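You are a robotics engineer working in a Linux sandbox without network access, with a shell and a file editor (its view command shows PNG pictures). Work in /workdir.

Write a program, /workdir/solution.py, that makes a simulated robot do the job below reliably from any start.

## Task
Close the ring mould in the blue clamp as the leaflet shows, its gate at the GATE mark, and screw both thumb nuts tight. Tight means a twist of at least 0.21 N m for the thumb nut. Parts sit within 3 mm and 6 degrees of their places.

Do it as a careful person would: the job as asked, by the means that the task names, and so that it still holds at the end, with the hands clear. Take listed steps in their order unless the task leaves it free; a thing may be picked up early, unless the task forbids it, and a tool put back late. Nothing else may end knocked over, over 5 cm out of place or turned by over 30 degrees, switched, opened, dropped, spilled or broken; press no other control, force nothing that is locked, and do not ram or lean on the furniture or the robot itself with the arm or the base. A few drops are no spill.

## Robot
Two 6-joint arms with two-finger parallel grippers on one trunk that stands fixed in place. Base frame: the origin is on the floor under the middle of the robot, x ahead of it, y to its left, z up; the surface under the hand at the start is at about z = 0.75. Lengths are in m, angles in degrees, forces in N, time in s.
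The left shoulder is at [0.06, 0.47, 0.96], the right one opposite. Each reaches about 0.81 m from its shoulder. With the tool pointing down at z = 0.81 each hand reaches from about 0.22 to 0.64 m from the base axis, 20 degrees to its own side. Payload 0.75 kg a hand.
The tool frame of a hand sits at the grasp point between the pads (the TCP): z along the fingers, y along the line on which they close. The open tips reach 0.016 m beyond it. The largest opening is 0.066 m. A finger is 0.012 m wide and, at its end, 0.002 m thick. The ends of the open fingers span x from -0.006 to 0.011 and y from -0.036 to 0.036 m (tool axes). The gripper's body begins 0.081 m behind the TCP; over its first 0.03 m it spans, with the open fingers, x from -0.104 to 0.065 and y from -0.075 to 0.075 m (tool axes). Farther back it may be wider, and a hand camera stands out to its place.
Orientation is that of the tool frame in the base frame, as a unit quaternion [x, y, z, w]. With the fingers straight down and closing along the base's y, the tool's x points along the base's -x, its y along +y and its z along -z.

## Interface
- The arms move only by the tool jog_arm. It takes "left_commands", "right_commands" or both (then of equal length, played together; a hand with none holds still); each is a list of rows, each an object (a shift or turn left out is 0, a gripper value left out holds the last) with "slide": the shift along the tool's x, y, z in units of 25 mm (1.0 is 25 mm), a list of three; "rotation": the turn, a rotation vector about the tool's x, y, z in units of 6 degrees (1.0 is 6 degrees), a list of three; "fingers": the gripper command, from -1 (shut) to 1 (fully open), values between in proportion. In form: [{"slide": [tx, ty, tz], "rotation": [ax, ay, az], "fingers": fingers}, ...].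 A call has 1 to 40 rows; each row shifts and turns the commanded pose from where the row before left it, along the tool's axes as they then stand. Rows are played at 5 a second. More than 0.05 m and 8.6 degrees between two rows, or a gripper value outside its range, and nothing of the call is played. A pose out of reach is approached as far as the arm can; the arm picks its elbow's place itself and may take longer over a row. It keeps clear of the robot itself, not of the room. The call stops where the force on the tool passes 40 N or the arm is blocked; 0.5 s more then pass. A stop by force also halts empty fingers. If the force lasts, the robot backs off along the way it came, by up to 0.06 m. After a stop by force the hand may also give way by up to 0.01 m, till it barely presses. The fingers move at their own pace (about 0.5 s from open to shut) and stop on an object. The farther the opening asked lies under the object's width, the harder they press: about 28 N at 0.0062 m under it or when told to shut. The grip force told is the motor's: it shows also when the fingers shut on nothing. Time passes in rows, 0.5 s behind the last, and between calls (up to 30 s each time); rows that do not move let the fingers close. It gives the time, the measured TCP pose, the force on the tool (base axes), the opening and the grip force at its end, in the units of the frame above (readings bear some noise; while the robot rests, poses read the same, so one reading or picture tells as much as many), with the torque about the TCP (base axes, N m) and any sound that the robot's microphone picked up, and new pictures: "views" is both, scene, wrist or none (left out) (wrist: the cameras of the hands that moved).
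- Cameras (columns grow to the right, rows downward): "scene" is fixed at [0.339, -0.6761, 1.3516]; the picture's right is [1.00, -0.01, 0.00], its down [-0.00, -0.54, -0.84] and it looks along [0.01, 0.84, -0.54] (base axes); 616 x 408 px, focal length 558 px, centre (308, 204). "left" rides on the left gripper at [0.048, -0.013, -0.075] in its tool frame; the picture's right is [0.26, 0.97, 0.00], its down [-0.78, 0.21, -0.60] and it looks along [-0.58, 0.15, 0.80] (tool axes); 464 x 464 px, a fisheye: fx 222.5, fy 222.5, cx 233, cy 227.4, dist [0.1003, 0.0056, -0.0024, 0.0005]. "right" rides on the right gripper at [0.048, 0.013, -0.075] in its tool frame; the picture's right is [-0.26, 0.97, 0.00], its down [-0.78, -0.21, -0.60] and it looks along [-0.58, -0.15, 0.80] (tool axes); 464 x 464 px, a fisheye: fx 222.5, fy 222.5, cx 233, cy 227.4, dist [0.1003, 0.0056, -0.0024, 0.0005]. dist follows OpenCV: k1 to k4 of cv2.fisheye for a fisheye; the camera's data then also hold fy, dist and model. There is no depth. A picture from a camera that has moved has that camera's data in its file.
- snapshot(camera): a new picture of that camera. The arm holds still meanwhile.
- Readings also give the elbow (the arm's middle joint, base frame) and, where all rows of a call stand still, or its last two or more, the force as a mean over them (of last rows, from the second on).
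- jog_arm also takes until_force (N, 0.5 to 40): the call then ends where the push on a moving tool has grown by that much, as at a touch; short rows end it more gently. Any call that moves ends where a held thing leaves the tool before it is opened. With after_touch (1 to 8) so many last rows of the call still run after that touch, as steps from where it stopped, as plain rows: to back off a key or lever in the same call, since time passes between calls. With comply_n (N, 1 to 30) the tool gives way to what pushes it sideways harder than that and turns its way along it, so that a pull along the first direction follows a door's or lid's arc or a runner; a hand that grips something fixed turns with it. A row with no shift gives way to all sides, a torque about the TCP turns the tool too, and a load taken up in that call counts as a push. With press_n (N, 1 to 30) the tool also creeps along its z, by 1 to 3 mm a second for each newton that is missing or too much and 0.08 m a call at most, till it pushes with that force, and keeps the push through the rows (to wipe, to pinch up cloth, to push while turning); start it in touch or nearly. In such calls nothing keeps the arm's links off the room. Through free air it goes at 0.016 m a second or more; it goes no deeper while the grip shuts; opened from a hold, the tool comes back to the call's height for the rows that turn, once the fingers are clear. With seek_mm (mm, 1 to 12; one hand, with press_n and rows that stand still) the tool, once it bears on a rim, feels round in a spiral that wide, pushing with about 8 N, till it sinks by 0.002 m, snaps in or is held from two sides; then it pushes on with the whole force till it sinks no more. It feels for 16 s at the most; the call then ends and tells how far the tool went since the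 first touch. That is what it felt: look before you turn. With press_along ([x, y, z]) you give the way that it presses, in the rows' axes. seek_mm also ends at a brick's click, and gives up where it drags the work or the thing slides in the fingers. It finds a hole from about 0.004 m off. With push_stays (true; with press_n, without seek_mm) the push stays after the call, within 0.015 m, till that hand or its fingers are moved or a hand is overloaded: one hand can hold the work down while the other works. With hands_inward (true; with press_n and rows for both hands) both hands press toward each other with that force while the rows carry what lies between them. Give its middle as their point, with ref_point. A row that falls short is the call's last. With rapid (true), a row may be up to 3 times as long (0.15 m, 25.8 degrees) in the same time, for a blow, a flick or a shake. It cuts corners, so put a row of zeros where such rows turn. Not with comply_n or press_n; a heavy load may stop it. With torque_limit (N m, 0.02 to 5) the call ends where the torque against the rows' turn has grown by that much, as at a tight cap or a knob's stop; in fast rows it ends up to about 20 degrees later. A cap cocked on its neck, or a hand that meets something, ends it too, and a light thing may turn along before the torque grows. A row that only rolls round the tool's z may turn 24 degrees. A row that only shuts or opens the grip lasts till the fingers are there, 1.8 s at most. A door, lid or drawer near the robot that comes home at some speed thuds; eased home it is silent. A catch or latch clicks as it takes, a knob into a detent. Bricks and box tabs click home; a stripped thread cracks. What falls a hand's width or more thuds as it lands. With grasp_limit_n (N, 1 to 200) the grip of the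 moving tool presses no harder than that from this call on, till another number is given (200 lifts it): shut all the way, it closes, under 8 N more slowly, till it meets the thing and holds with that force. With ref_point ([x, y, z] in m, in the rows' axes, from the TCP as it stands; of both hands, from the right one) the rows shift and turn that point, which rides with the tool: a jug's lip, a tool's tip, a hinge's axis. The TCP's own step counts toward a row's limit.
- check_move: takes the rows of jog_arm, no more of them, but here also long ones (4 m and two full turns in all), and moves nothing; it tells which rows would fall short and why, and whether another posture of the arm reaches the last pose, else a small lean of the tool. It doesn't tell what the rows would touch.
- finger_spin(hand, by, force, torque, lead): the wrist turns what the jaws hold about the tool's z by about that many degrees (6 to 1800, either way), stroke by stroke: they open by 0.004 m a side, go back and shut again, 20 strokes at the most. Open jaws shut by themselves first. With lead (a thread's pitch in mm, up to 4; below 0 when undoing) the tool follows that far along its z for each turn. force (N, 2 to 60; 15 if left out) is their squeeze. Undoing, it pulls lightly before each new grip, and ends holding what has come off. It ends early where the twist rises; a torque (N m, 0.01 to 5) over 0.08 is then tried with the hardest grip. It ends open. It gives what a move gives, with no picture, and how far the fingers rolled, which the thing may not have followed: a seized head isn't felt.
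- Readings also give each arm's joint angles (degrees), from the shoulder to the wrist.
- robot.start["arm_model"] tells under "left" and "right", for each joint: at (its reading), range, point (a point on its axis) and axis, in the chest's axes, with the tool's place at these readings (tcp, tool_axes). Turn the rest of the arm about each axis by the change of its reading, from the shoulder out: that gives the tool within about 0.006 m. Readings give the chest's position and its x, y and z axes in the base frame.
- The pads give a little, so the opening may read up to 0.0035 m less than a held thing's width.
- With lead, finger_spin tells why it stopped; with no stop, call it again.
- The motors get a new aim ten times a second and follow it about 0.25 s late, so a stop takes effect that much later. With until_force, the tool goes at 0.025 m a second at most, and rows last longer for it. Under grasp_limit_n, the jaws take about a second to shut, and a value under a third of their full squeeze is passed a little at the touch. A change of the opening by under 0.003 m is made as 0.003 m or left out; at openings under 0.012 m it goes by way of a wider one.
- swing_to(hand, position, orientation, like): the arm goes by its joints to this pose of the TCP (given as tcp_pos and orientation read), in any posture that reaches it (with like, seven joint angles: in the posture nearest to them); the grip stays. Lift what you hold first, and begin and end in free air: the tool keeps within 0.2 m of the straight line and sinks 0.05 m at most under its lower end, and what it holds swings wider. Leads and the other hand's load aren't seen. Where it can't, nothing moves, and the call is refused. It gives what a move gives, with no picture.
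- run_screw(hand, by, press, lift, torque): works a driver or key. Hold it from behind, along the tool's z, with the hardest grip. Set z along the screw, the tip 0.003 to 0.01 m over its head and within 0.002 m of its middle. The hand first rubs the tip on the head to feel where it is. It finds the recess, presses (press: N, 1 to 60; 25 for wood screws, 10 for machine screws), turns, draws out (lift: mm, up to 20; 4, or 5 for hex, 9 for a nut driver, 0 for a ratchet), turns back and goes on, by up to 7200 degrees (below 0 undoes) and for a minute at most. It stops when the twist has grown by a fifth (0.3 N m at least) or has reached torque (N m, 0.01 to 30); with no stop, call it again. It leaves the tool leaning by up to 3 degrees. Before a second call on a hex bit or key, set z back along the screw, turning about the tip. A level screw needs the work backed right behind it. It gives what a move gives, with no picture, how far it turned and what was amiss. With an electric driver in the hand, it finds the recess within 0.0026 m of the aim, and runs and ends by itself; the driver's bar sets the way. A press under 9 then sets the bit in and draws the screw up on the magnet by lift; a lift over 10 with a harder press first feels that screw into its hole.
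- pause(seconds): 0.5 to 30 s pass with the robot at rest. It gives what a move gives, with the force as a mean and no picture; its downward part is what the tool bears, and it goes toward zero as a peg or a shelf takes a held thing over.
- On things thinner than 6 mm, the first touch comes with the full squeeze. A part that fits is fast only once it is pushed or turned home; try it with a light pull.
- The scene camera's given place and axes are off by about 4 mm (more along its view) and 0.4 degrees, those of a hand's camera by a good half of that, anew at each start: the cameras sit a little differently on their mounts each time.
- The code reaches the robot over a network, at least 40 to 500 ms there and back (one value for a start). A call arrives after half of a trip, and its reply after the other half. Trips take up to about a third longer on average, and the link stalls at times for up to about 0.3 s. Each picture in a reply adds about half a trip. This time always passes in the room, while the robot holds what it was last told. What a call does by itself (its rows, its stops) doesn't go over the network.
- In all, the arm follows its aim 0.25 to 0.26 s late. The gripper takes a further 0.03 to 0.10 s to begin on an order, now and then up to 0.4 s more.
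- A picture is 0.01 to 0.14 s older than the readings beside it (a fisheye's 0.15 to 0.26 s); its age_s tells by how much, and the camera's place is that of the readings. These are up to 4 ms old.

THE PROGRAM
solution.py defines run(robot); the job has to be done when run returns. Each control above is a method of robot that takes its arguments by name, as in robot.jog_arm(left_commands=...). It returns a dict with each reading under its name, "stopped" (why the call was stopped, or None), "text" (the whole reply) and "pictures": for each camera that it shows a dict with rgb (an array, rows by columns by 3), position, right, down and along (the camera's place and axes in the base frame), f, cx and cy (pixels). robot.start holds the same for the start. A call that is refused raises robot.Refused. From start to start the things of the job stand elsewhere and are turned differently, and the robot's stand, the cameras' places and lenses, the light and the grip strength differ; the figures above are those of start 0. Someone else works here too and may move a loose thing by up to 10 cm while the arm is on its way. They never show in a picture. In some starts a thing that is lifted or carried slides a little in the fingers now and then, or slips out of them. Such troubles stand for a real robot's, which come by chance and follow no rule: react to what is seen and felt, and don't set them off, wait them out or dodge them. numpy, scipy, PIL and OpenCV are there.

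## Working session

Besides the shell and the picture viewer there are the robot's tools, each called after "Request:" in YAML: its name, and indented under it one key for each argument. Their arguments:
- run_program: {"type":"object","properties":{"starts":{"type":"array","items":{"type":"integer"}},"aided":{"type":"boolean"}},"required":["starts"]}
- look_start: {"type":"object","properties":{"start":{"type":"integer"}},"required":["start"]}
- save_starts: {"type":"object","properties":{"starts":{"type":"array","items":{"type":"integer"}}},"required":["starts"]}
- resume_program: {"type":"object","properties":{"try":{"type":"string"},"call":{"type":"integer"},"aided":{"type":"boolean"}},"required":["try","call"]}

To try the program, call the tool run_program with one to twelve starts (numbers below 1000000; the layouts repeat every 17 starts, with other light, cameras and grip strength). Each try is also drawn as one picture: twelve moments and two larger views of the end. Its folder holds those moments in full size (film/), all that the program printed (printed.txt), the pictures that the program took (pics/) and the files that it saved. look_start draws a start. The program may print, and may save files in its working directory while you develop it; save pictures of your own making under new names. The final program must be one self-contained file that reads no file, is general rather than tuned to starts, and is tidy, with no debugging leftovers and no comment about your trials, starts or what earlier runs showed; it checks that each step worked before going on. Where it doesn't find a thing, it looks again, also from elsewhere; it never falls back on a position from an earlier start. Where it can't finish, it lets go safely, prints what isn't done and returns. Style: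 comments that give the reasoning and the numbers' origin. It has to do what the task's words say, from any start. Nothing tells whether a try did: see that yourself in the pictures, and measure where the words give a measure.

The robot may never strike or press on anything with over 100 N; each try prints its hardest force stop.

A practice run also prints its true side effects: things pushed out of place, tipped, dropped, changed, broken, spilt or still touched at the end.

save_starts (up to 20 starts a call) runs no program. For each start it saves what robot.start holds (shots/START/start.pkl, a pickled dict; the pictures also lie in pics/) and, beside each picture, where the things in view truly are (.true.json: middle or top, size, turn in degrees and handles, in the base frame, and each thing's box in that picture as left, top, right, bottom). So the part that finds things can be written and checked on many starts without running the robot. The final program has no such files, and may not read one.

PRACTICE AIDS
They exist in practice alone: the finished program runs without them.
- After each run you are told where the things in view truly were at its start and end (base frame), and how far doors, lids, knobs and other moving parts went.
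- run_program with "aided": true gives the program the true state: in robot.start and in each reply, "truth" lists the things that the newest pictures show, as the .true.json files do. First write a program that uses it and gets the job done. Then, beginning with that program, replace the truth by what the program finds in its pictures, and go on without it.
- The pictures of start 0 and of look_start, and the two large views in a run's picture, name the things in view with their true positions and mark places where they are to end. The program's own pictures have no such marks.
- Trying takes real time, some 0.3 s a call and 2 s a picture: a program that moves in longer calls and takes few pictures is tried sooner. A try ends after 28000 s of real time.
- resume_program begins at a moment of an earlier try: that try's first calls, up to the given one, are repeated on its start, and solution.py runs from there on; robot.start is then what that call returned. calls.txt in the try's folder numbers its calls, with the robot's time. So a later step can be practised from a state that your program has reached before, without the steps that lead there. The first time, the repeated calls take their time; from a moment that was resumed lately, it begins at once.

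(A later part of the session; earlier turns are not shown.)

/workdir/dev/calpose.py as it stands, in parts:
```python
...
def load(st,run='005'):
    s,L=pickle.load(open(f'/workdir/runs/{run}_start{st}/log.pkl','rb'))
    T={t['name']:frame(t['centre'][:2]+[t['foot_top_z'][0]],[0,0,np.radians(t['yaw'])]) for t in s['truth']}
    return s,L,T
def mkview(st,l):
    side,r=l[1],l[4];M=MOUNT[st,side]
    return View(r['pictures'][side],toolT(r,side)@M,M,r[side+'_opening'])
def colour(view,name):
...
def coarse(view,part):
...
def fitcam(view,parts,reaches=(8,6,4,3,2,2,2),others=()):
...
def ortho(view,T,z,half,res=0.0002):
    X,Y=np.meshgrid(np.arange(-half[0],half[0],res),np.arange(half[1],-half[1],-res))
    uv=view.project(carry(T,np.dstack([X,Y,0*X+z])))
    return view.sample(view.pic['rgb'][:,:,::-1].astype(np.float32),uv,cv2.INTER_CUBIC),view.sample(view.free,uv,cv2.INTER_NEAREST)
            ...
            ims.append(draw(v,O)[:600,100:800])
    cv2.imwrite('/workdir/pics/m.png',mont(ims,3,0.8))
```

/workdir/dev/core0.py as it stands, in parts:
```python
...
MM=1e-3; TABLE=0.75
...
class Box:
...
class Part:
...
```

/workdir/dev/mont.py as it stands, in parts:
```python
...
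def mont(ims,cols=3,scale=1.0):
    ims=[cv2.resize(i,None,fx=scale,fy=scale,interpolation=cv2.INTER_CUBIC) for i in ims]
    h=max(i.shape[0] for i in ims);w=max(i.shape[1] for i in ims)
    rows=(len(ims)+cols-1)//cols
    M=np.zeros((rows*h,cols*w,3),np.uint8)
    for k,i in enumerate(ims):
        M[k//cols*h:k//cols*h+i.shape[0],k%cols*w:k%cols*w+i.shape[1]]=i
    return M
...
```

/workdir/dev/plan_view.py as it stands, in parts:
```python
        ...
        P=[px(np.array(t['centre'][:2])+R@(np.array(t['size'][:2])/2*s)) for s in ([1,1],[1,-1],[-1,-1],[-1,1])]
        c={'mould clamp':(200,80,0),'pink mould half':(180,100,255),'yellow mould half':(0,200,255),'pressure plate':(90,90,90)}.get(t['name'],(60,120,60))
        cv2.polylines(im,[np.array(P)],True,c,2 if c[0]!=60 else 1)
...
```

```bash
cd /workdir; python3 - <<'E'
import sys;sys.path.insert(0,'dev')
from calpose import *
ims=[]
for st,name,h,col in ((0,'yellow mould half',16,'yellow'),(0,'pink mould half',16,'pink'),(3,'pink mould half',16,'pink')):
    s,L,T=load(st)
    l=[l for l in L if l[0]==name and 'left' in l[4].get('pictures',{})][0]
    v=mkview(st,l);p=Part(name,[Box(48,73,0,h)],T[name],col);coarse(v,p);fitcam(v,[p])
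    im,_=ortho(v,p.T,h*MM,(.03,.04),0.00015);im=np.clip(im,0,255).astype(np.uint8)
    for y in range(-30,31,10): cv2.line(im,(0,int((40-y)/.15)),(12,int((40-y)/.15)),(255,255,255));cv2.putText(im,str(y),(12,int((40-y)/.15)+4),0,.4,(255,255,255))
    for x in range(-20,21,10): cv2.line(im,(int((30+x)/.15),0),(int((30+x)/.15),12),(255,255,255))
    ims.append(im)
cv2.imwrite('pics/m.png',mont(ims,3,1))
E
```

```text
(no output)
```

View /workdir/pics/m.png

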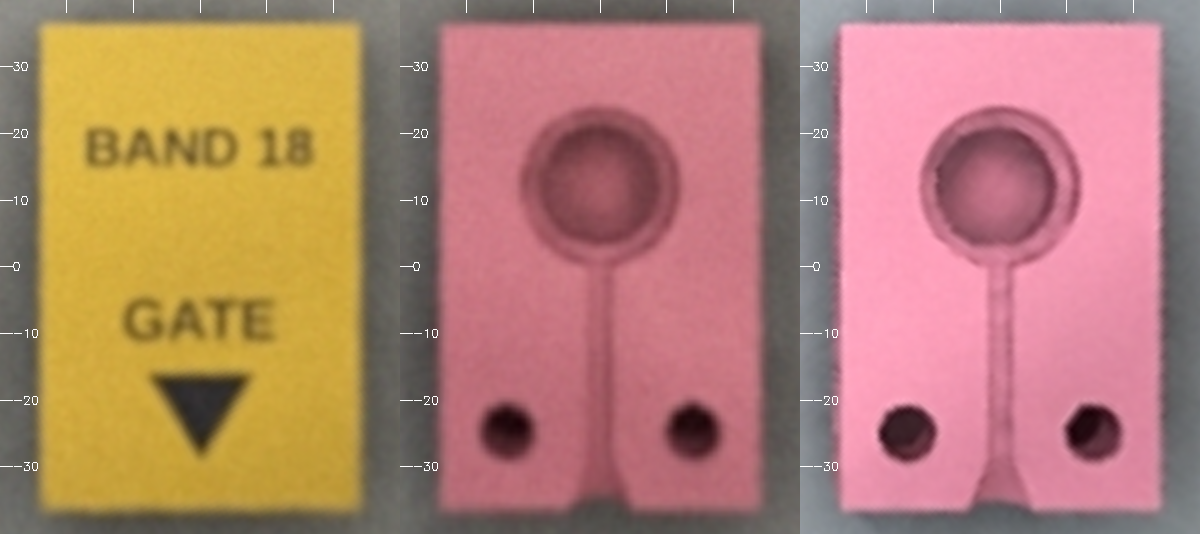

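```bash
mkdir -p /workdir/dev/src; cd /workdir/dev/src; cat > 10_geometry.py <<'E'
"""Close the ring mould in its clamp and tighten both thumb nuts."""
import itertools
from types import SimpleNamespace

import cv2
import numpy as np
from numpy.linalg import inv, norm
from scipy.optimize import least_squares
from scipy.spatial import ConvexHull, cKDTree
from scipy.spatial.transform import Rotation

MM = 1e-3
DEG = np.pi / 180
TABLE = 0.75
X, Y, Z = np.eye(3)


class Trouble(Exception):
    """A step did not work; the text says what was seen or felt."""


# ---------------------------------------------------------------- poses

def frame(position=(0, 0, 0), rotation=(0, 0, 0)):
    """A 4 x 4 pose from a position and a rotation vector or matrix."""
    pose = np.eye(4)
    rotation = np.asarray(rotation, float)
    pose[:3, :3] = rotation if rotation.ndim == 2 else cv2.Rodrigues(rotation)[0]
    pose[:3, 3] = position
    return pose


def turn(axis, angle):
    return frame(rotation=axis * angle)


def carry(pose, points):
    return np.asarray(points) @ pose[:3, :3].T + pose[:3, 3]


def rotvec(pose):
    return Rotation.from_matrix(pose[:3, :3]).as_rotvec()


def raised(pose, height):
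    return frame(Z * height) @ pose


def yaw_of(pose):
    return np.arctan2(pose[1, 0], pose[0, 0])


def level(pose):
    """The same place and heading, without any tilt."""
    return frame(pose[:3, 3], Z * yaw_of(pose))


def tilt_of(pose):
    return np.arccos(min(pose[2, 2], 1.0))


def apart(a, b):
    """Horizontal distance between two poses."""
    return norm((a - b)[:2, 3])


def ring(count):
    angle = (np.arange(count) + 0.5) * 2 * np.pi / count
    return np.c_[np.cos(angle), np.sin(angle), 0 * angle]


def between(a, b, step):
    count = max(2, int(norm(b - a) / step))
    return a + (np.arange(count)[:, None] + 0.5) / count * (b - a)


# ---------------------------------------------------------------- shapes
# Sizes are given in mm. edges() yields what an eye sees of a shape, as
# (points, direction along the edge, direction into the shape, is silhouette).

class Box:
    def __init__(self, length, width, z0, z1):
        self.low = np.array([-length / 2, -width / 2, z0]) * MM
        self.high = np.array([length / 2, width / 2, z1]) * MM

    def edges(self, eye, step):
        ends = self.low, self.high
        for a, i, j in itertools.product(range(3), (0, 1), (0, 1)):
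            b, c = (a + 1) % 3, (a + 2) % 3
            faces = [(eye[k] - ends[e][k]) * (2 * e - 1) > 0 for k, e in ((b, i), (c, j))]
            if any(faces):
                line = np.array(ends)
                line[:, b], line[:, c] = ends[i][b], ends[j][c]
                inward = np.zeros(3)
                inward[b], inward[c] = 1 - 2 * i, 1 - 2 * j
                yield between(*line, step), np.eye(3)[a], inward, not all(faces)

    def hides(self, eye, points):
        ray = points - eye
        ray[abs(ray) < 1e-9] = 1e-9
        t = np.stack([(self.low + SKIN - eye) / ray, (self.high - SKIN - eye) / ray])
        enter, leave = t.min(0).max(1), t.max(0).min(1)
        return (enter < leave) & (enter < 1) & (leave > 0)

    def outside(self, points):
        """Distance from the footprint, below 0 within it."""
        over = abs(points[..., :2]) - self.high[:2]
        return norm(np.maximum(over, 0), axis=-1) + np.minimum(over.max(-1), 0)

    def surface(self):
        axes = [np.linspace(a, b, 2 + int((b - a) / (5 * MM))) for a, b in zip(self.low, self.high)]
        return np.array(list(itertools.product(axes[0], axes[1], axes[2][[0, -1]])))


class Rod:
    def __init__(self, diameter, z0, z1, x=0, y=0):
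        self.radius = diameter / 2 * MM
        self.ends = np.array([z0, z1]) * MM
        self.centre = np.array([x, y, 0]) * MM

    def edges(self, eye, step):
        out = ring(max(12, int(2 * np.pi * self.radius / step)))
        eye = eye - self.centre
        near = out @ eye > self.radius
        for z, side in zip(self.ends, (-1, 1)):
            face = (eye[2] - z) * side > 0
            for arc, silhouette in ((out[near], not face), (out[~near & face], True)):
                yield self.centre + self.radius * arc + z * Z, np.cross(Z, arc), -arc - side * Z, silhouette
        if norm(eye[:2]) > 1.05 * self.radius:
            for side in (-1, 1):
                angle = np.arctan2(eye[1], eye[0]) + side * np.arccos(self.radius / norm(eye[:2]))
                flank = np.array([np.cos(angle), np.sin(angle), 0])
                yield self.centre + self.radius * flank + between(*np.outer(self.ends, Z), step), Z, -flank, True

    def hides(self, eye, points):
        ray, eye = points - eye, eye - self.centre
        ray[abs(ray) < 1e-9] = 1e-9
        a, b = (ray[:, :2] ** 2).sum(1), ray[:, :2] @ eye[:2]
        root = np.sqrt(np.maximum(b * b - a * (eye[:2] @ eye[:2] - (self.radius - SKIN) ** 2), 0))
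        t = (self.ends + [SKIN, -SKIN] - eye[2])[:, None] / ray[:, 2]
        enter, leave = np.maximum((-b - root) / a, t.min(0)), np.minimum((root - b) / a, t.max(0))
        return (enter < leave) & (enter < 1) & (leave > 0)

    def outside(self, points):
        return norm((points - self.centre)[..., :2], axis=-1) - self.radius

    def surface(self):
        heights = np.linspace(*self.ends, 2 + int(np.ptp(self.ends) / (8 * MM)))
        return np.vstack([self.centre + self.radius * ring(12) + z * Z for z in heights])


class Rim:
    """The mouth of a hole in an upper face."""

    def __init__(self, diameter, z, x=0, y=0):
        self.radius, self.centre = diameter / 2 * MM, np.array([x, y, z]) * MM

    def edges(self, eye, step):
        if eye[2] > self.centre[2]:
            out = ring(max(12, int(2 * np.pi * self.radius / step)))
            yield self.centre + self.radius * out, np.cross(Z, out), out, False


class Line:
    """A straight stretch of silhouette, with a point on its solid side."""

    def __init__(self, a, b, inside):
        self.a, self.b, self.inside = a, b, inside

    def edges(self, eye, step):
        yield between(self.a, self.b, step), self.b - self.a, self.inside - self.a, True


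SKIN = 0.2 * MM  # keeps a shape from hiding its own edges
E
cat > 20_parts.py <<'E'


# ---------------------------------------------------------------- the things
# All sizes were measured on the parts, in pictures rectified with a calibrated camera.
# A part's origin is the middle of its underside; the gate end of the clamp and halves is -y.

class Part:
    def __init__(self, name, solids, lines=(), hue=None, turns=1, mark=()):
        self.name, self.solids, self.lines, self.hue = name, list(solids), list(lines), hue
        self.turns = turns  # how many headings look alike
        self.mark = np.array(mark, float) * MM  # spots (x, y) that tell the gate end
        self.pose = None  # in the base frame, while it is known
        if solids:
            self.round = isinstance(solids[0], Rod)
            self.cloud = np.vstack([solid.surface() for solid in solids])
            body = solids[0].surface()
            self.height = body[:, 2].max() + body[:, 2].min()  # chamfers are alike at both ends
            self.radius = norm(body[:, :2], axis=1).max()


ROUND = 24
STUDS = (-55, 55)
PIN_HOLES = (-14, -25), (14, -25)
CORE_HOLE = 0, 12


def make_parts():
    def twice(*args, **more):
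        return [Part(*args, **more), Part(*args, **more)]

    return SimpleNamespace(
        clamp=Part("clamp", [Box(140, 110, 0, 12)] + [Rod(8, 12, 76, x) for x in STUDS], hue="blue",
                   mark=list(itertools.product(range(-11, 12), (-50, -48.5, -47)))),
        pink=Part("pink half", [Box(48, 73, 0, 16)],
                  [Rim(8.5, 16, *hole) for hole in PIN_HOLES] + [Rim(24.3, 16, *CORE_HOLE)], "pink", mark=PIN_HOLES),
        yellow=Part("yellow half", [Box(48, 73, 0, 16)], hue="yellow", mark=[(0, -24), (-1, -22), (1, -22)]),
        plate=Part("pressure plate", [Box(140, 48, 0, 8)], [Rim(9.3, 8, x) for x in STUDS], "steel", 2),
        board=Part("fittings board", [Box(120, 130, 0, 12)], hue="wood", turns=2),
        core=Part("brass core", [Rod(18, 1, 19)], hue="brass", turns=ROUND),
        pins=twice("locating pin", [Rod(8, 1, 19)], hue="steel", turns=ROUND),
        spacers=twice("spacer", [Rod(20, 0, 10)], [Rim(9.4, 10)], "black", ROUND),
        nuts=twice("thumb nut", [Rod(30, 0, 16)], [Rim(8.6, 16)], "brass", ROUND))


# One finger, in tool axes (mm), y counted outward from its pad; triangulated from the hand cameras.
TIP_FRONT, TIP_BACK = np.array([8.04, 0.22, 16.38]) * MM, np.array([-1.38, 0.06, 16.07]) * MM
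HEEL, KNUCKLE = np.array([-24.46, 6.49, -48.22]) * MM, np.array([19.63, 24.35, -37.82]) * MM
TIP_THICKNESS = 2.43 * MM * Y
TIPS = np.array([3.3, 0, 16.2]) * MM  # midway between the ends of the two pads
FINGER = [np.array([TIP_FRONT, TIP_BACK, TIP_FRONT + TIP_THICKNESS, TIP_BACK + TIP_THICKNESS,
                    HEEL, KNUCKLE, HEEL + 19 * MM * Y, KNUCKLE - 19 * MM * Y]),
          np.array([(25.5 + 11 * c, y, -48 + 11 * s) for c, s, _ in ring(12) for y in (5.5, 26)]) * MM,
          np.array(list(itertools.product((-24, 32), (6.5, 30), (-50, -81)))) * MM]
BODY = np.array(list(itertools.product((-104, 65), (-75, 75), (-81, -140)))) * MM  # from the task's figures
FULL_OPENING = 66 * MM


def on_finger(points, side, opening):
    return (points + opening / 2 * Y) * [1, side, 1]


def finger_edges(opening):
    """The stretches of both fingers' outline that stand out against the table."""
    stretches = ((TIP_FRONT, TIP_BACK, 0.2, 0.8), (TIP_BACK, HEEL, 0.05, 0.9),
                 (TIP_FRONT + TIP_THICKNESS, KNUCKLE, 0.05, 0.7))
    inside = np.array([4, 8, -20]) * MM
    return Part("fingers", [], [Line(*on_finger(np.array([a + s * (b - a), a + t * (b - a), inside]), side, opening))
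                                for side in (-1, 1) for a, b, s, t in stretches], "black")
E
cat > 30_vision.py <<'E'


# ---------------------------------------------------------------- seeing

class View:
    """A picture of a hand camera; `eye` is the camera's pose, `mount` its pose in the tool."""

    def __init__(self, picture, tool, mount, opening):
        self.picture, self.tool, self.opening = picture, tool, opening
        self.set_mount(mount)
        # The grey table fills most of every picture and serves as the white point.
        rgb = picture["rgb"].astype(np.float32)
        soft = cv2.GaussianBlur(rgb, (0, 0), 1)
        grey = (self.free > 0) & (np.ptp(soft, axis=2) < 0.25 * soft.max(2)) & (soft.max(2) > 50)
        self.rgb = rgb / np.median(soft[grey] if grey.any() else soft[self.free > 0], axis=0)
        r, g, b = np.moveaxis(self.rgb, 2, 0)
        self.tones = np.dstack([(r + g + b) / 3, r - g, (r + g) / 2 - b])

    def set_mount(self, mount):
        """Place the camera, and mask the fingers and the dark rim of the fisheye."""
        self.eye = self.tool @ mount
        row, column = np.indices(self.picture["rgb"].shape[:2])
        free = ((np.hypot(column - self.picture["cx"], row - self.picture["cy"]) < 255) & (row < 400)).astype(np.uint8)
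        self.lens_area = free.copy()
        share = np.linspace(0, 1, 7)[:, None, None, None]
        for side, hull in itertools.product((-1, 1), FINGER):
            filled = (hull[:, None] * share + hull[None] * (1 - share)).reshape(-1, 3)
            pixels = self.project(carry(self.tool, on_finger(filled, side, self.opening)))
            cv2.fillConvexPoly(free, cv2.convexHull(np.round(pixels).astype(np.int32)), 0)
        self.free = cv2.erode(free, np.ones((5, 5), np.uint8), borderValue=0)

    def project(self, points):
        picture, p = self.picture, carry(inv(self.eye), points)
        off_axis = np.hypot(p[..., 0], p[..., 1]) + 1e-12
        angle = np.arctan2(off_axis, p[..., 2])
        scale = angle * np.polyval([*picture["dist"][::-1], 1], np.minimum(angle, 1.6) ** 2) / off_axis
        # The camera's data count from the pixels' corners, arrays from their middles.
        return p[..., :2] * scale[..., None] * [picture["f"], picture["fy"]] + [picture["cx"] - 0.5, picture["cy"] - 0.5]

    def hue(self, name):
        """How much each pixel looks like that material, from 0 to 1."""
        soft = cv2.GaussianBlur(self.rgb, (0, 0), 0.8)
        r, g, b = np.moveaxis(soft / (soft.sum(2, keepdims=True) + 0.1), 2, 0)
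        light = soft.mean(2)
        return {"blue": ramp(b - r, 0.05, 0.15),
                "pink": ramp(r - g, 0.05, 0.11) * ramp(b - g, -0.05, -0.01),
                "yellow": ramp(g - b, 0.12, 0.2),
                "brass": ramp(g - b, 0.06, 0.12),
                "wood": ramp(g - b, 0.03, 0.07) * ramp(r - b, 0.04, 0.1),
                "steel": ramp(np.ptp([r, g, b], axis=0), 0.14, 0.07) * ramp(light, 0.3, 0.5),
                "black": ramp(light, 0.6, 0.4)}[name].astype(np.float32)


def ramp(value, none, full):
    return np.clip((value - none) / (full - none), 0, 1)


def sample(image, pixels, mode=cv2.INTER_LINEAR):
    flat = pixels.ndim == 2
    pixels = (pixels[None] if flat else pixels).astype(np.float32)
    values = cv2.remap(image, pixels[..., 0], pixels[..., 1], mode)
    return values[0] if flat else values


def outline(view, part, pose, others):
    """Points on the part's visible edges: in space, in the picture, and their outward normals there."""
    eye = carry(inv(pose), view.eye[:3, 3])
    step = 2.5 * norm(eye) / view.picture["f"]
    edges = [edge for shape in part.solids[:1] + part.lines for edge in shape.edges(eye, step)]
    local, along, inward = (np.vstack([np.broadcast_to(e[k], e[0].shape) for e in edges]) for k in range(3))
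    number = np.concatenate([np.full(len(e[0]), i) for i, e in enumerate(edges)])
    silhouette = np.array([e[3] for e in edges])[number]
    points = carry(pose, local)
    pixels = view.project(points)
    free = view.free if part.solids else view.lens_area
    seen = sample(free, pixels, cv2.INTER_NEAREST) > 0
    for other, its_pose in [(part, pose)] + [(o, o.pose) for o in others if o is not part]:
        back = inv(its_pose)
        for solid in other.solids:
            seen &= ~solid.hides(carry(back, view.eye[:3, 3]), carry(back, points))
    normals = (view.project(carry(pose, local + along * 1e-4)) - pixels) @ [[0, 1], [-1, 0]]
    normals /= norm(normals, axis=1, keepdims=True) + 1e-12
    normals[((view.project(carry(pose, local + inward * 1e-4)) - pixels) * normals).sum(1) > 0] *= -1
    o = SimpleNamespace(points=points[seen], pixels=pixels[seen], normals=normals[seen], free=free,
                        silhouette=silhouette[seen], share=seen[silhouette].mean(), sharp=np.ones(seen.sum(), bool))
    # Two parallel edges less than 3 px apart blur into one, which lies at neither.
    i, j = cKDTree(o.pixels).query_pairs(4, output_type="ndarray").T
    merged = ((number[seen][i] != number[seen][j]) & (o.silhouette[i] | o.silhouette[j])
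              & (abs((o.normals[i] * o.normals[j]).sum(1)) > 0.7)
              & (abs(((o.pixels[i] - o.pixels[j]) * o.normals[i]).sum(1)) < 3)
              & (norm(o.points[i] - o.points[j], axis=1) > 2 * step))
    o.sharp[i[merged]] = o.sharp[j[merged]] = False
    return o


def find_edges(view, o, reach, dark):
    """For each outline point, the offset (px) and contrast of the likeliest edge along its normal."""
    offsets = np.arange(-reach - 1.5, reach + 1.51, 0.5)
    pixels = o.pixels[:, None] + o.normals[:, None] * offsets[:, None]
    along = (o.normals @ [[0, 1], [-1, 0]])[:, None]
    profile = sum(sample(view.tones, pixels + k * along, cv2.INTER_CUBIC) for k in (-1, 0, 1)) / 3
    rise = profile[:, 4:] - profile[:, :-4]
    contrast = np.maximum(rise[..., 0], 0) if dark else norm(rise, axis=2)
    before, here, after, offsets = contrast[:, :-2], contrast[:, 1:-1], contrast[:, 2:], offsets[3:-3]
    peak = (here >= before) & (here > after) & (sample(o.free, pixels[:, 3:-3], cv2.INTER_NEAREST) > 0)
    merit = np.minimum(here, 0.5) * peak * np.exp(-0.5 * (offsets / reach) ** 2)
    best = np.arange(len(merit)), merit.argmax(1)
    shift = 0.25 * (before - after)[best] / np.minimum((before - 2 * here + after)[best], -1e-6)
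    return offsets[best[1]] + shift, here[best] * peak[best]


def moved(pose, pivot, change):
    """`pose` after a shift and turn given in the axes of `pivot`, about its origin."""
    return pivot @ frame(change[:3], change[3:]) @ inv(pivot) @ pose


def slopes(view, o, pivot):
    """How far each outline point moves along its normal (px) for each of the six changes."""
    shift = np.stack([((view.project(o.points + axis * 1e-5) - o.pixels) * o.normals).sum(1) / 1e-5
                      for axis in pivot[:3, :3].T], 1)
    return np.c_[shift, np.cross(carry(inv(pivot), o.points), shift)]


def fit(sights, pose, pivot, doubt, others=(), reaches=(4, 3, 2, 2), change=np.zeros(6)):
    """Fit a part's edges to pictures; `sights` are (view, part) pairs that share the pose.

    `doubt` holds the prior's standard deviations (3 in mm, 3 in degrees) in the axes of `pivot`.
    The result has the pose, its information matrix, the share of the silhouette that is in
    sight, and the share of that which has an edge within a pixel.
    """
    prior = np.diag(1 / (np.array(doubt) * np.repeat([MM, DEG], 3)) ** 2)
    found = SimpleNamespace(pose=pose, share=0, match=0)
    for reach in reaches:
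        rows = []
        for view, part in sights:
            o = outline(view, part, moved(pose, pivot, change), others)
            if len(o.points) >= 6:
                offset, contrast = find_edges(view, o, reach, not part.solids)
                weight = (contrast > 0.06) * np.minimum(contrast / 0.25, 1)
                weight *= (o.sharp if reach < 4 else 1) * (o.silhouette if reach > 4 else 1)
                rows.append(np.c_[slopes(view, o, pivot), offset, weight, contrast > 0.06, o.silhouette])
        if not rows:
            return SimpleNamespace(pose=pose, share=0, match=0)
        slope, (offset, weight, present, silhouette) = np.vstack(rows)[:, :6], np.vstack(rows)[:, 6:].T
        step = np.zeros(6)
        for scale in (reach, reach / 2, reach / 4, reach / 4):  # stray edges lose their say by degrees
            trust = weight / (1 + ((offset - slope @ step) / scale) ** 2) ** 2 / 0.5 ** 2
            found.information = slope.T @ (slope * trust[:, None])
            step = np.linalg.solve(found.information + prior, slope.T @ (trust * offset) - prior @ change)
        change = change + step
        found.pose, found.change, found.share = moved(pose, pivot, change), change, o.share
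        close = present * (abs(offset - slope @ step) < np.where(weight > 0, 1, 2))
        found.match = (close * silhouette).sum() / max(silhouette.sum(), 1)
    return found


def edge_field(image, faint):
    """Edge directions as doubled angles (complex), of length 1 where the contrast is well over `faint`."""
    slope = cv2.Sobel(image, cv2.CV_32F, 1, 0) / 8 + 1j * cv2.Sobel(image, cv2.CV_32F, 0, 1) / 8
    return (slope ** 2).sum(2) / ((abs(slope) ** 2).sum(2) + faint ** 2)


def search(view, part, floor, centre, radius, yaw=None, count=3):
    """The likeliest poses of an upright part whose underside is at height `floor`, best first.

    The picture is mapped onto the plane of the part's upper face. There the face has its true
    size and form, and is found by correlation with its outline and its colour.
    """
    cell = 1 * MM if part.round else 2 * MM
    def grid(half):
        steps = np.arange(-int(half / cell), int(half / cell) + 1) * cell
        return np.dstack([*np.meshgrid(steps, steps), np.zeros((len(steps),) * 2)])

    def correlate(image, kernel):
        return cv2.filter2D(image.astype(np.float32), -1, kernel.astype(np.float32), borderType=cv2.BORDER_CONSTANT)

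    plane = grid(radius + part.radius + 4 * cell)
    pixels = view.project(plane + [centre[0], centre[1], floor + part.height])
    seen = sample(view.free, pixels, cv2.INTER_NEAREST)
    field = edge_field(sample(view.tones, pixels), 0.03) * cv2.erode(seen, np.ones((3, 3), np.uint8))
    colour = sample(view.hue(part.hue), pixels) * seen
    yaws = ([0] if part.round else np.arange(0, 180, 3) * DEG if yaw is None else yaw + np.arange(-8, 9, 2) * DEG)
    scores = []
    for angle in yaws:
        distance = part.solids[0].outside(carry(turn(Z, -angle), grid(part.radius + 3 * cell)))
        rows, columns = np.gradient(distance, cell)
        border = np.exp(-0.5 * (distance / (0.8 * cell)) ** 2)
        border, face = border / border.sum(), (distance < 0) / (distance < 0).sum()
        normal = (columns + 1j * rows) ** 2 * border
        edges = correlate(field.real, normal.real) + correlate(field.imag, normal.imag)
        scores.append(edges / np.maximum(correlate(seen, border), 0.6)
                      * correlate(colour, face) / np.maximum(correlate(seen, face), 0.5))
    best, heading = np.max(scores, 0) * (norm(plane, axis=2) <= radius), np.argmax(scores, 0)
    found = []
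    for _ in range(count):
        at = np.unravel_index(best.argmax(), best.shape)
        found.append((best[at], frame(plane[at] + [centre[0], centre[1], floor], Z * yaws[heading[at]])))
        best[norm(plane - plane[at], axis=2) < max(part.radius / 3, 5 * MM)] = 0
    return found


def mark_strength(view, part, pose):
    """How much the spots of the part's mark differ in brightness from its face; None if they are hidden."""
    def light(spots):
        pixels = view.project(carry(pose, np.c_[spots, np.full(len(spots), part.height)]))
        return sample(view.tones, pixels)[:, 0][sample(view.free, pixels, cv2.INTER_NEAREST) > 0]

    spots, face = light(part.mark), light(part.solids[0].surface()[:, :2] * 0.9)
    if len(spots) >= len(part.mark) / 2 and len(face):
        return abs(np.log((spots.mean() + 0.05) / (np.median(face) + 0.05)))
E
cat > 40_arm.py <<'E'


# ---------------------------------------------------------------- the arms
# Joints: waist, shoulder, elbow, forearm roll, wrist pitch, wrist roll; all 0 with the arm stretched upward.

JOINT_AXES = Z, Y, Y, Z, Y, Z
# The arm model's ranges with a reserve; the elbow also keeps off its straight position.
LOWEST = np.array([-160, -60, 14, -120, 15, -165]) * DEG
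HIGHEST = np.array([160, 79, 150, 120, 120, 165]) * DEG
# How far a motor's aim leads its joint when that begins to slide: some 70 % of the measured
# values, since too much makes a correction overshoot and too little only takes another step.
FRICTION = np.array([0.24, 0.6, 0.36, 0.02, 0.08, 0.14]) * DEG
STIFFNESS = np.array([80, 80, 80, 20, 20, 5.0])  # N m per radian, from lag against force reading


class Arm:
    """One arm. Poses are those of the true tool: the readings, corrected by an offset for each joint."""

    def __init__(self, robot, side):
        self.robot, self.side = robot, side
        model = robot.start["arm_model"][side]
        point = np.array(model["point"])
        self.shoulder = point[1] + robot.start["chest position"]
        self.links = norm(point[3] - point[1]), norm(point[5] - point[3]), norm(model["tcp"] - point[5])
        self.offset = np.zeros(6)
        self.bias = np.zeros(6)  # the lead of the aims that a load takes up
        self.held = self.grip = None  # the part in the fingers, and its pose in the tool
        self.read(robot.start)
        self.aim = self.joints.copy()
        picture = robot.start["pictures"][side]
        axes = Rotation.from_matrix(np.c_[picture["right"], picture["down"], picture["along"]]).as_matrix()
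        self.mount = inv(self.tool) @ frame(picture["position"], axes)

    def forward(self, joints, jacobian=False):
        pose, axes, origins = frame(self.shoulder), [], []
        upper, lower, hand = self.links
        for angle, axis, length in zip(joints, JOINT_AXES, (0, upper, lower, 0, hand, 0)):
            axes.append(pose[:3, :3] @ axis)
            origins.append(pose[:3, 3])
            pose = pose @ turn(axis, angle) @ frame(Z * length)
        return np.cross(axes, pose[:3, 3] - np.array(origins)).T if jacobian else pose

    def inverse(self, pose):
        """Joint angles with the elbow up; the elbow is straight where the pose is out of reach."""
        upper, lower, hand = self.links
        wrist = pose[:3, 3] - hand * pose[:3, 2] - self.shoulder
        waist = np.arctan2(wrist[1], wrist[0])
        elbow = np.arccos(np.clip((wrist @ wrist - upper ** 2 - lower ** 2) / (2 * upper * lower), -1, 1))
        shoulder = np.arccos(wrist[2] / norm(wrist)) - np.arctan2(lower * np.sin(elbow), upper + lower * np.cos(elbow))
        r = turn(Y, -shoulder - elbow) @ turn(Z, -waist) @ pose
        return np.array([waist, shoulder, elbow, np.arctan2(r[1, 2], r[0, 2]),
                         np.arccos(np.clip(r[2, 2], -1, 1)), np.arctan2(r[2, 1], -r[2, 0])])

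    def joints_for(self, tool):
        return self.inverse(tool) - self.offset

    def reserve(self, tool):
        """The least angle that any joint has left to its limit at this pose."""
        joints = self.joints_for(tool)
        return np.minimum(joints - LOWEST, HIGHEST - joints).min()

    def read(self, reply):
        self.reply = reply
        self.opening = reply[self.side + "_opening"]
        self.joints = self.inverse(frame(reply[self.side + "_tcp_pos"],
                                         Rotation.from_quat(reply[self.side + "_orientation"]).as_matrix()))
        self.tool = self.forward(self.joints + self.offset)
        if self.held:
            self.held.pose = self.tool @ self.grip

    def jog(self, rows, **options):
        self.read(self.robot.jog_arm(**{self.side + "_commands": rows}, **options))
        if self.reply["stopped"] or "out of reach" in self.reply["text"]:
            self.aim = self.joints.copy()  # the robot has dropped the pose it was told
            return False
        return True

    def play(self, aims):
        """Send the motors through these aims, a row for each unless that is over a row's limits."""
        rows, last = [], self.aim
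        for aim in aims:
            step = inv(self.forward(last)) @ self.forward(aim)
            count = int(max(norm(step[:3, 3]) / 0.04, norm(rotvec(step)) / (7.5 * DEG))) + 1
            poses = [self.forward(joints) for joints in np.linspace(last, aim, count + 1)]
            for a, b in zip(poses, poses[1:]):
                step = inv(a) @ b
                rows.append({"slide": (step[:3, 3] / 0.025).tolist(), "rotation": (rotvec(step) / (6 * DEG)).tolist()})
            last = aim
        self.aim = last
        return all(self.jog(rows[i:i + 40]) for i in range(0, len(rows), 40))

    def follow(self, path, force=None):
        """Lead the joints along `path`, each aim ahead by its friction; `force` is to act on the work.

        In free air (no force given) any lag beyond the friction is put down to the load.
        """
        lead = np.clip(self.aim - self.joints - self.bias, -FRICTION, FRICTION)
        push = 0 if force is None else self.forward(self.joints, True).T @ force / STIFFNESS
        aims, last = [], self.joints
        for joints in path:
            lead = np.clip(lead + 12 * (joints - last), -FRICTION, FRICTION)
            aims.append(joints + self.bias + lead + push)
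            last = joints
        if len(aims) == 1:
            # The robot passes over changes of under a millimetre, so a small one goes by way of
            # a detour that stays within the shoulder's friction and moves nothing.
            aims.insert(0, aims[0] - np.eye(6)[1] * np.copysign(0.4 * DEG, lead[1]))
        done = self.play(aims)
        if force is None:
            lag = self.aim - self.joints - self.bias
            self.bias += lag - np.clip(lag, -FRICTION, FRICTION)
        return done

    def swing(self, tool):
        """Go by the joints, starting and ending gently."""
        goal = self.joints_for(tool)
        length = max(norm((tool - self.tool)[:3, 3]) / 0.025, abs(goal - self.joints).max() / (5 * DEG))
        share = (1 - np.cos(np.linspace(0, np.pi, int(length) + 3)[1:, None])) / 2
        return self.follow(self.joints + share * (goal - self.joints))

    def line(self, tool, step=8 * MM, force=None):
        """Go straight to a pose whose orientation is about the present one."""
        shift = (self.tool - tool)[:3, 3]
        left = np.linspace(1, 0, int(norm(shift) / step) + 2)[1:]
        return self.follow([self.joints_for(frame(share * shift) @ tool) for share in left], force)

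    def settle(self, tool, point=TIPS, across=0.4 * MM, height=1 * MM):
        """Bring `point` (in the tool) to where it lies at the pose `tool`; tell whether it got there."""
        for _ in range(8):
            error = carry(tool, point) - carry(self.tool, point)
            twist = norm(rotvec(tool @ inv(self.tool)))
            if norm(error[:2]) < across and abs(error[2]) < height and twist < 1 * DEG:
                return True
            if norm(error[:2]) < 1.5 * MM and abs(error[2]) < height and twist < 0.7 * DEG:
                # The wrist has next to no friction: it takes up the last millimetre, at a lean of 0.3 degrees.
                lever = self.tool[:3, :3] @ (point + Z * self.links[2])
                lean = frame(rotation=np.cross(Z, error) / lever[2])
                wrist = frame(carry(self.tool, -Z * self.links[2]))
                self.follow([self.joints_for(wrist @ lean @ inv(wrist) @ self.tool)])
            else:
                self.line(tool)
        return False

    def relax(self):
        """Take all push off the work."""
        self.play([self.joints + self.bias])

    def fingers(self, opening):
        self.jog([{"fingers": float(np.clip(2 * opening / FULL_OPENING - 1, -1, 1))}, {}])

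    def look(self):
        self.jog([{}], views="wrist")
        return View(self.reply["pictures"][self.side], self.tool, self.mount, self.opening)
E
```

```text
(no output)
```

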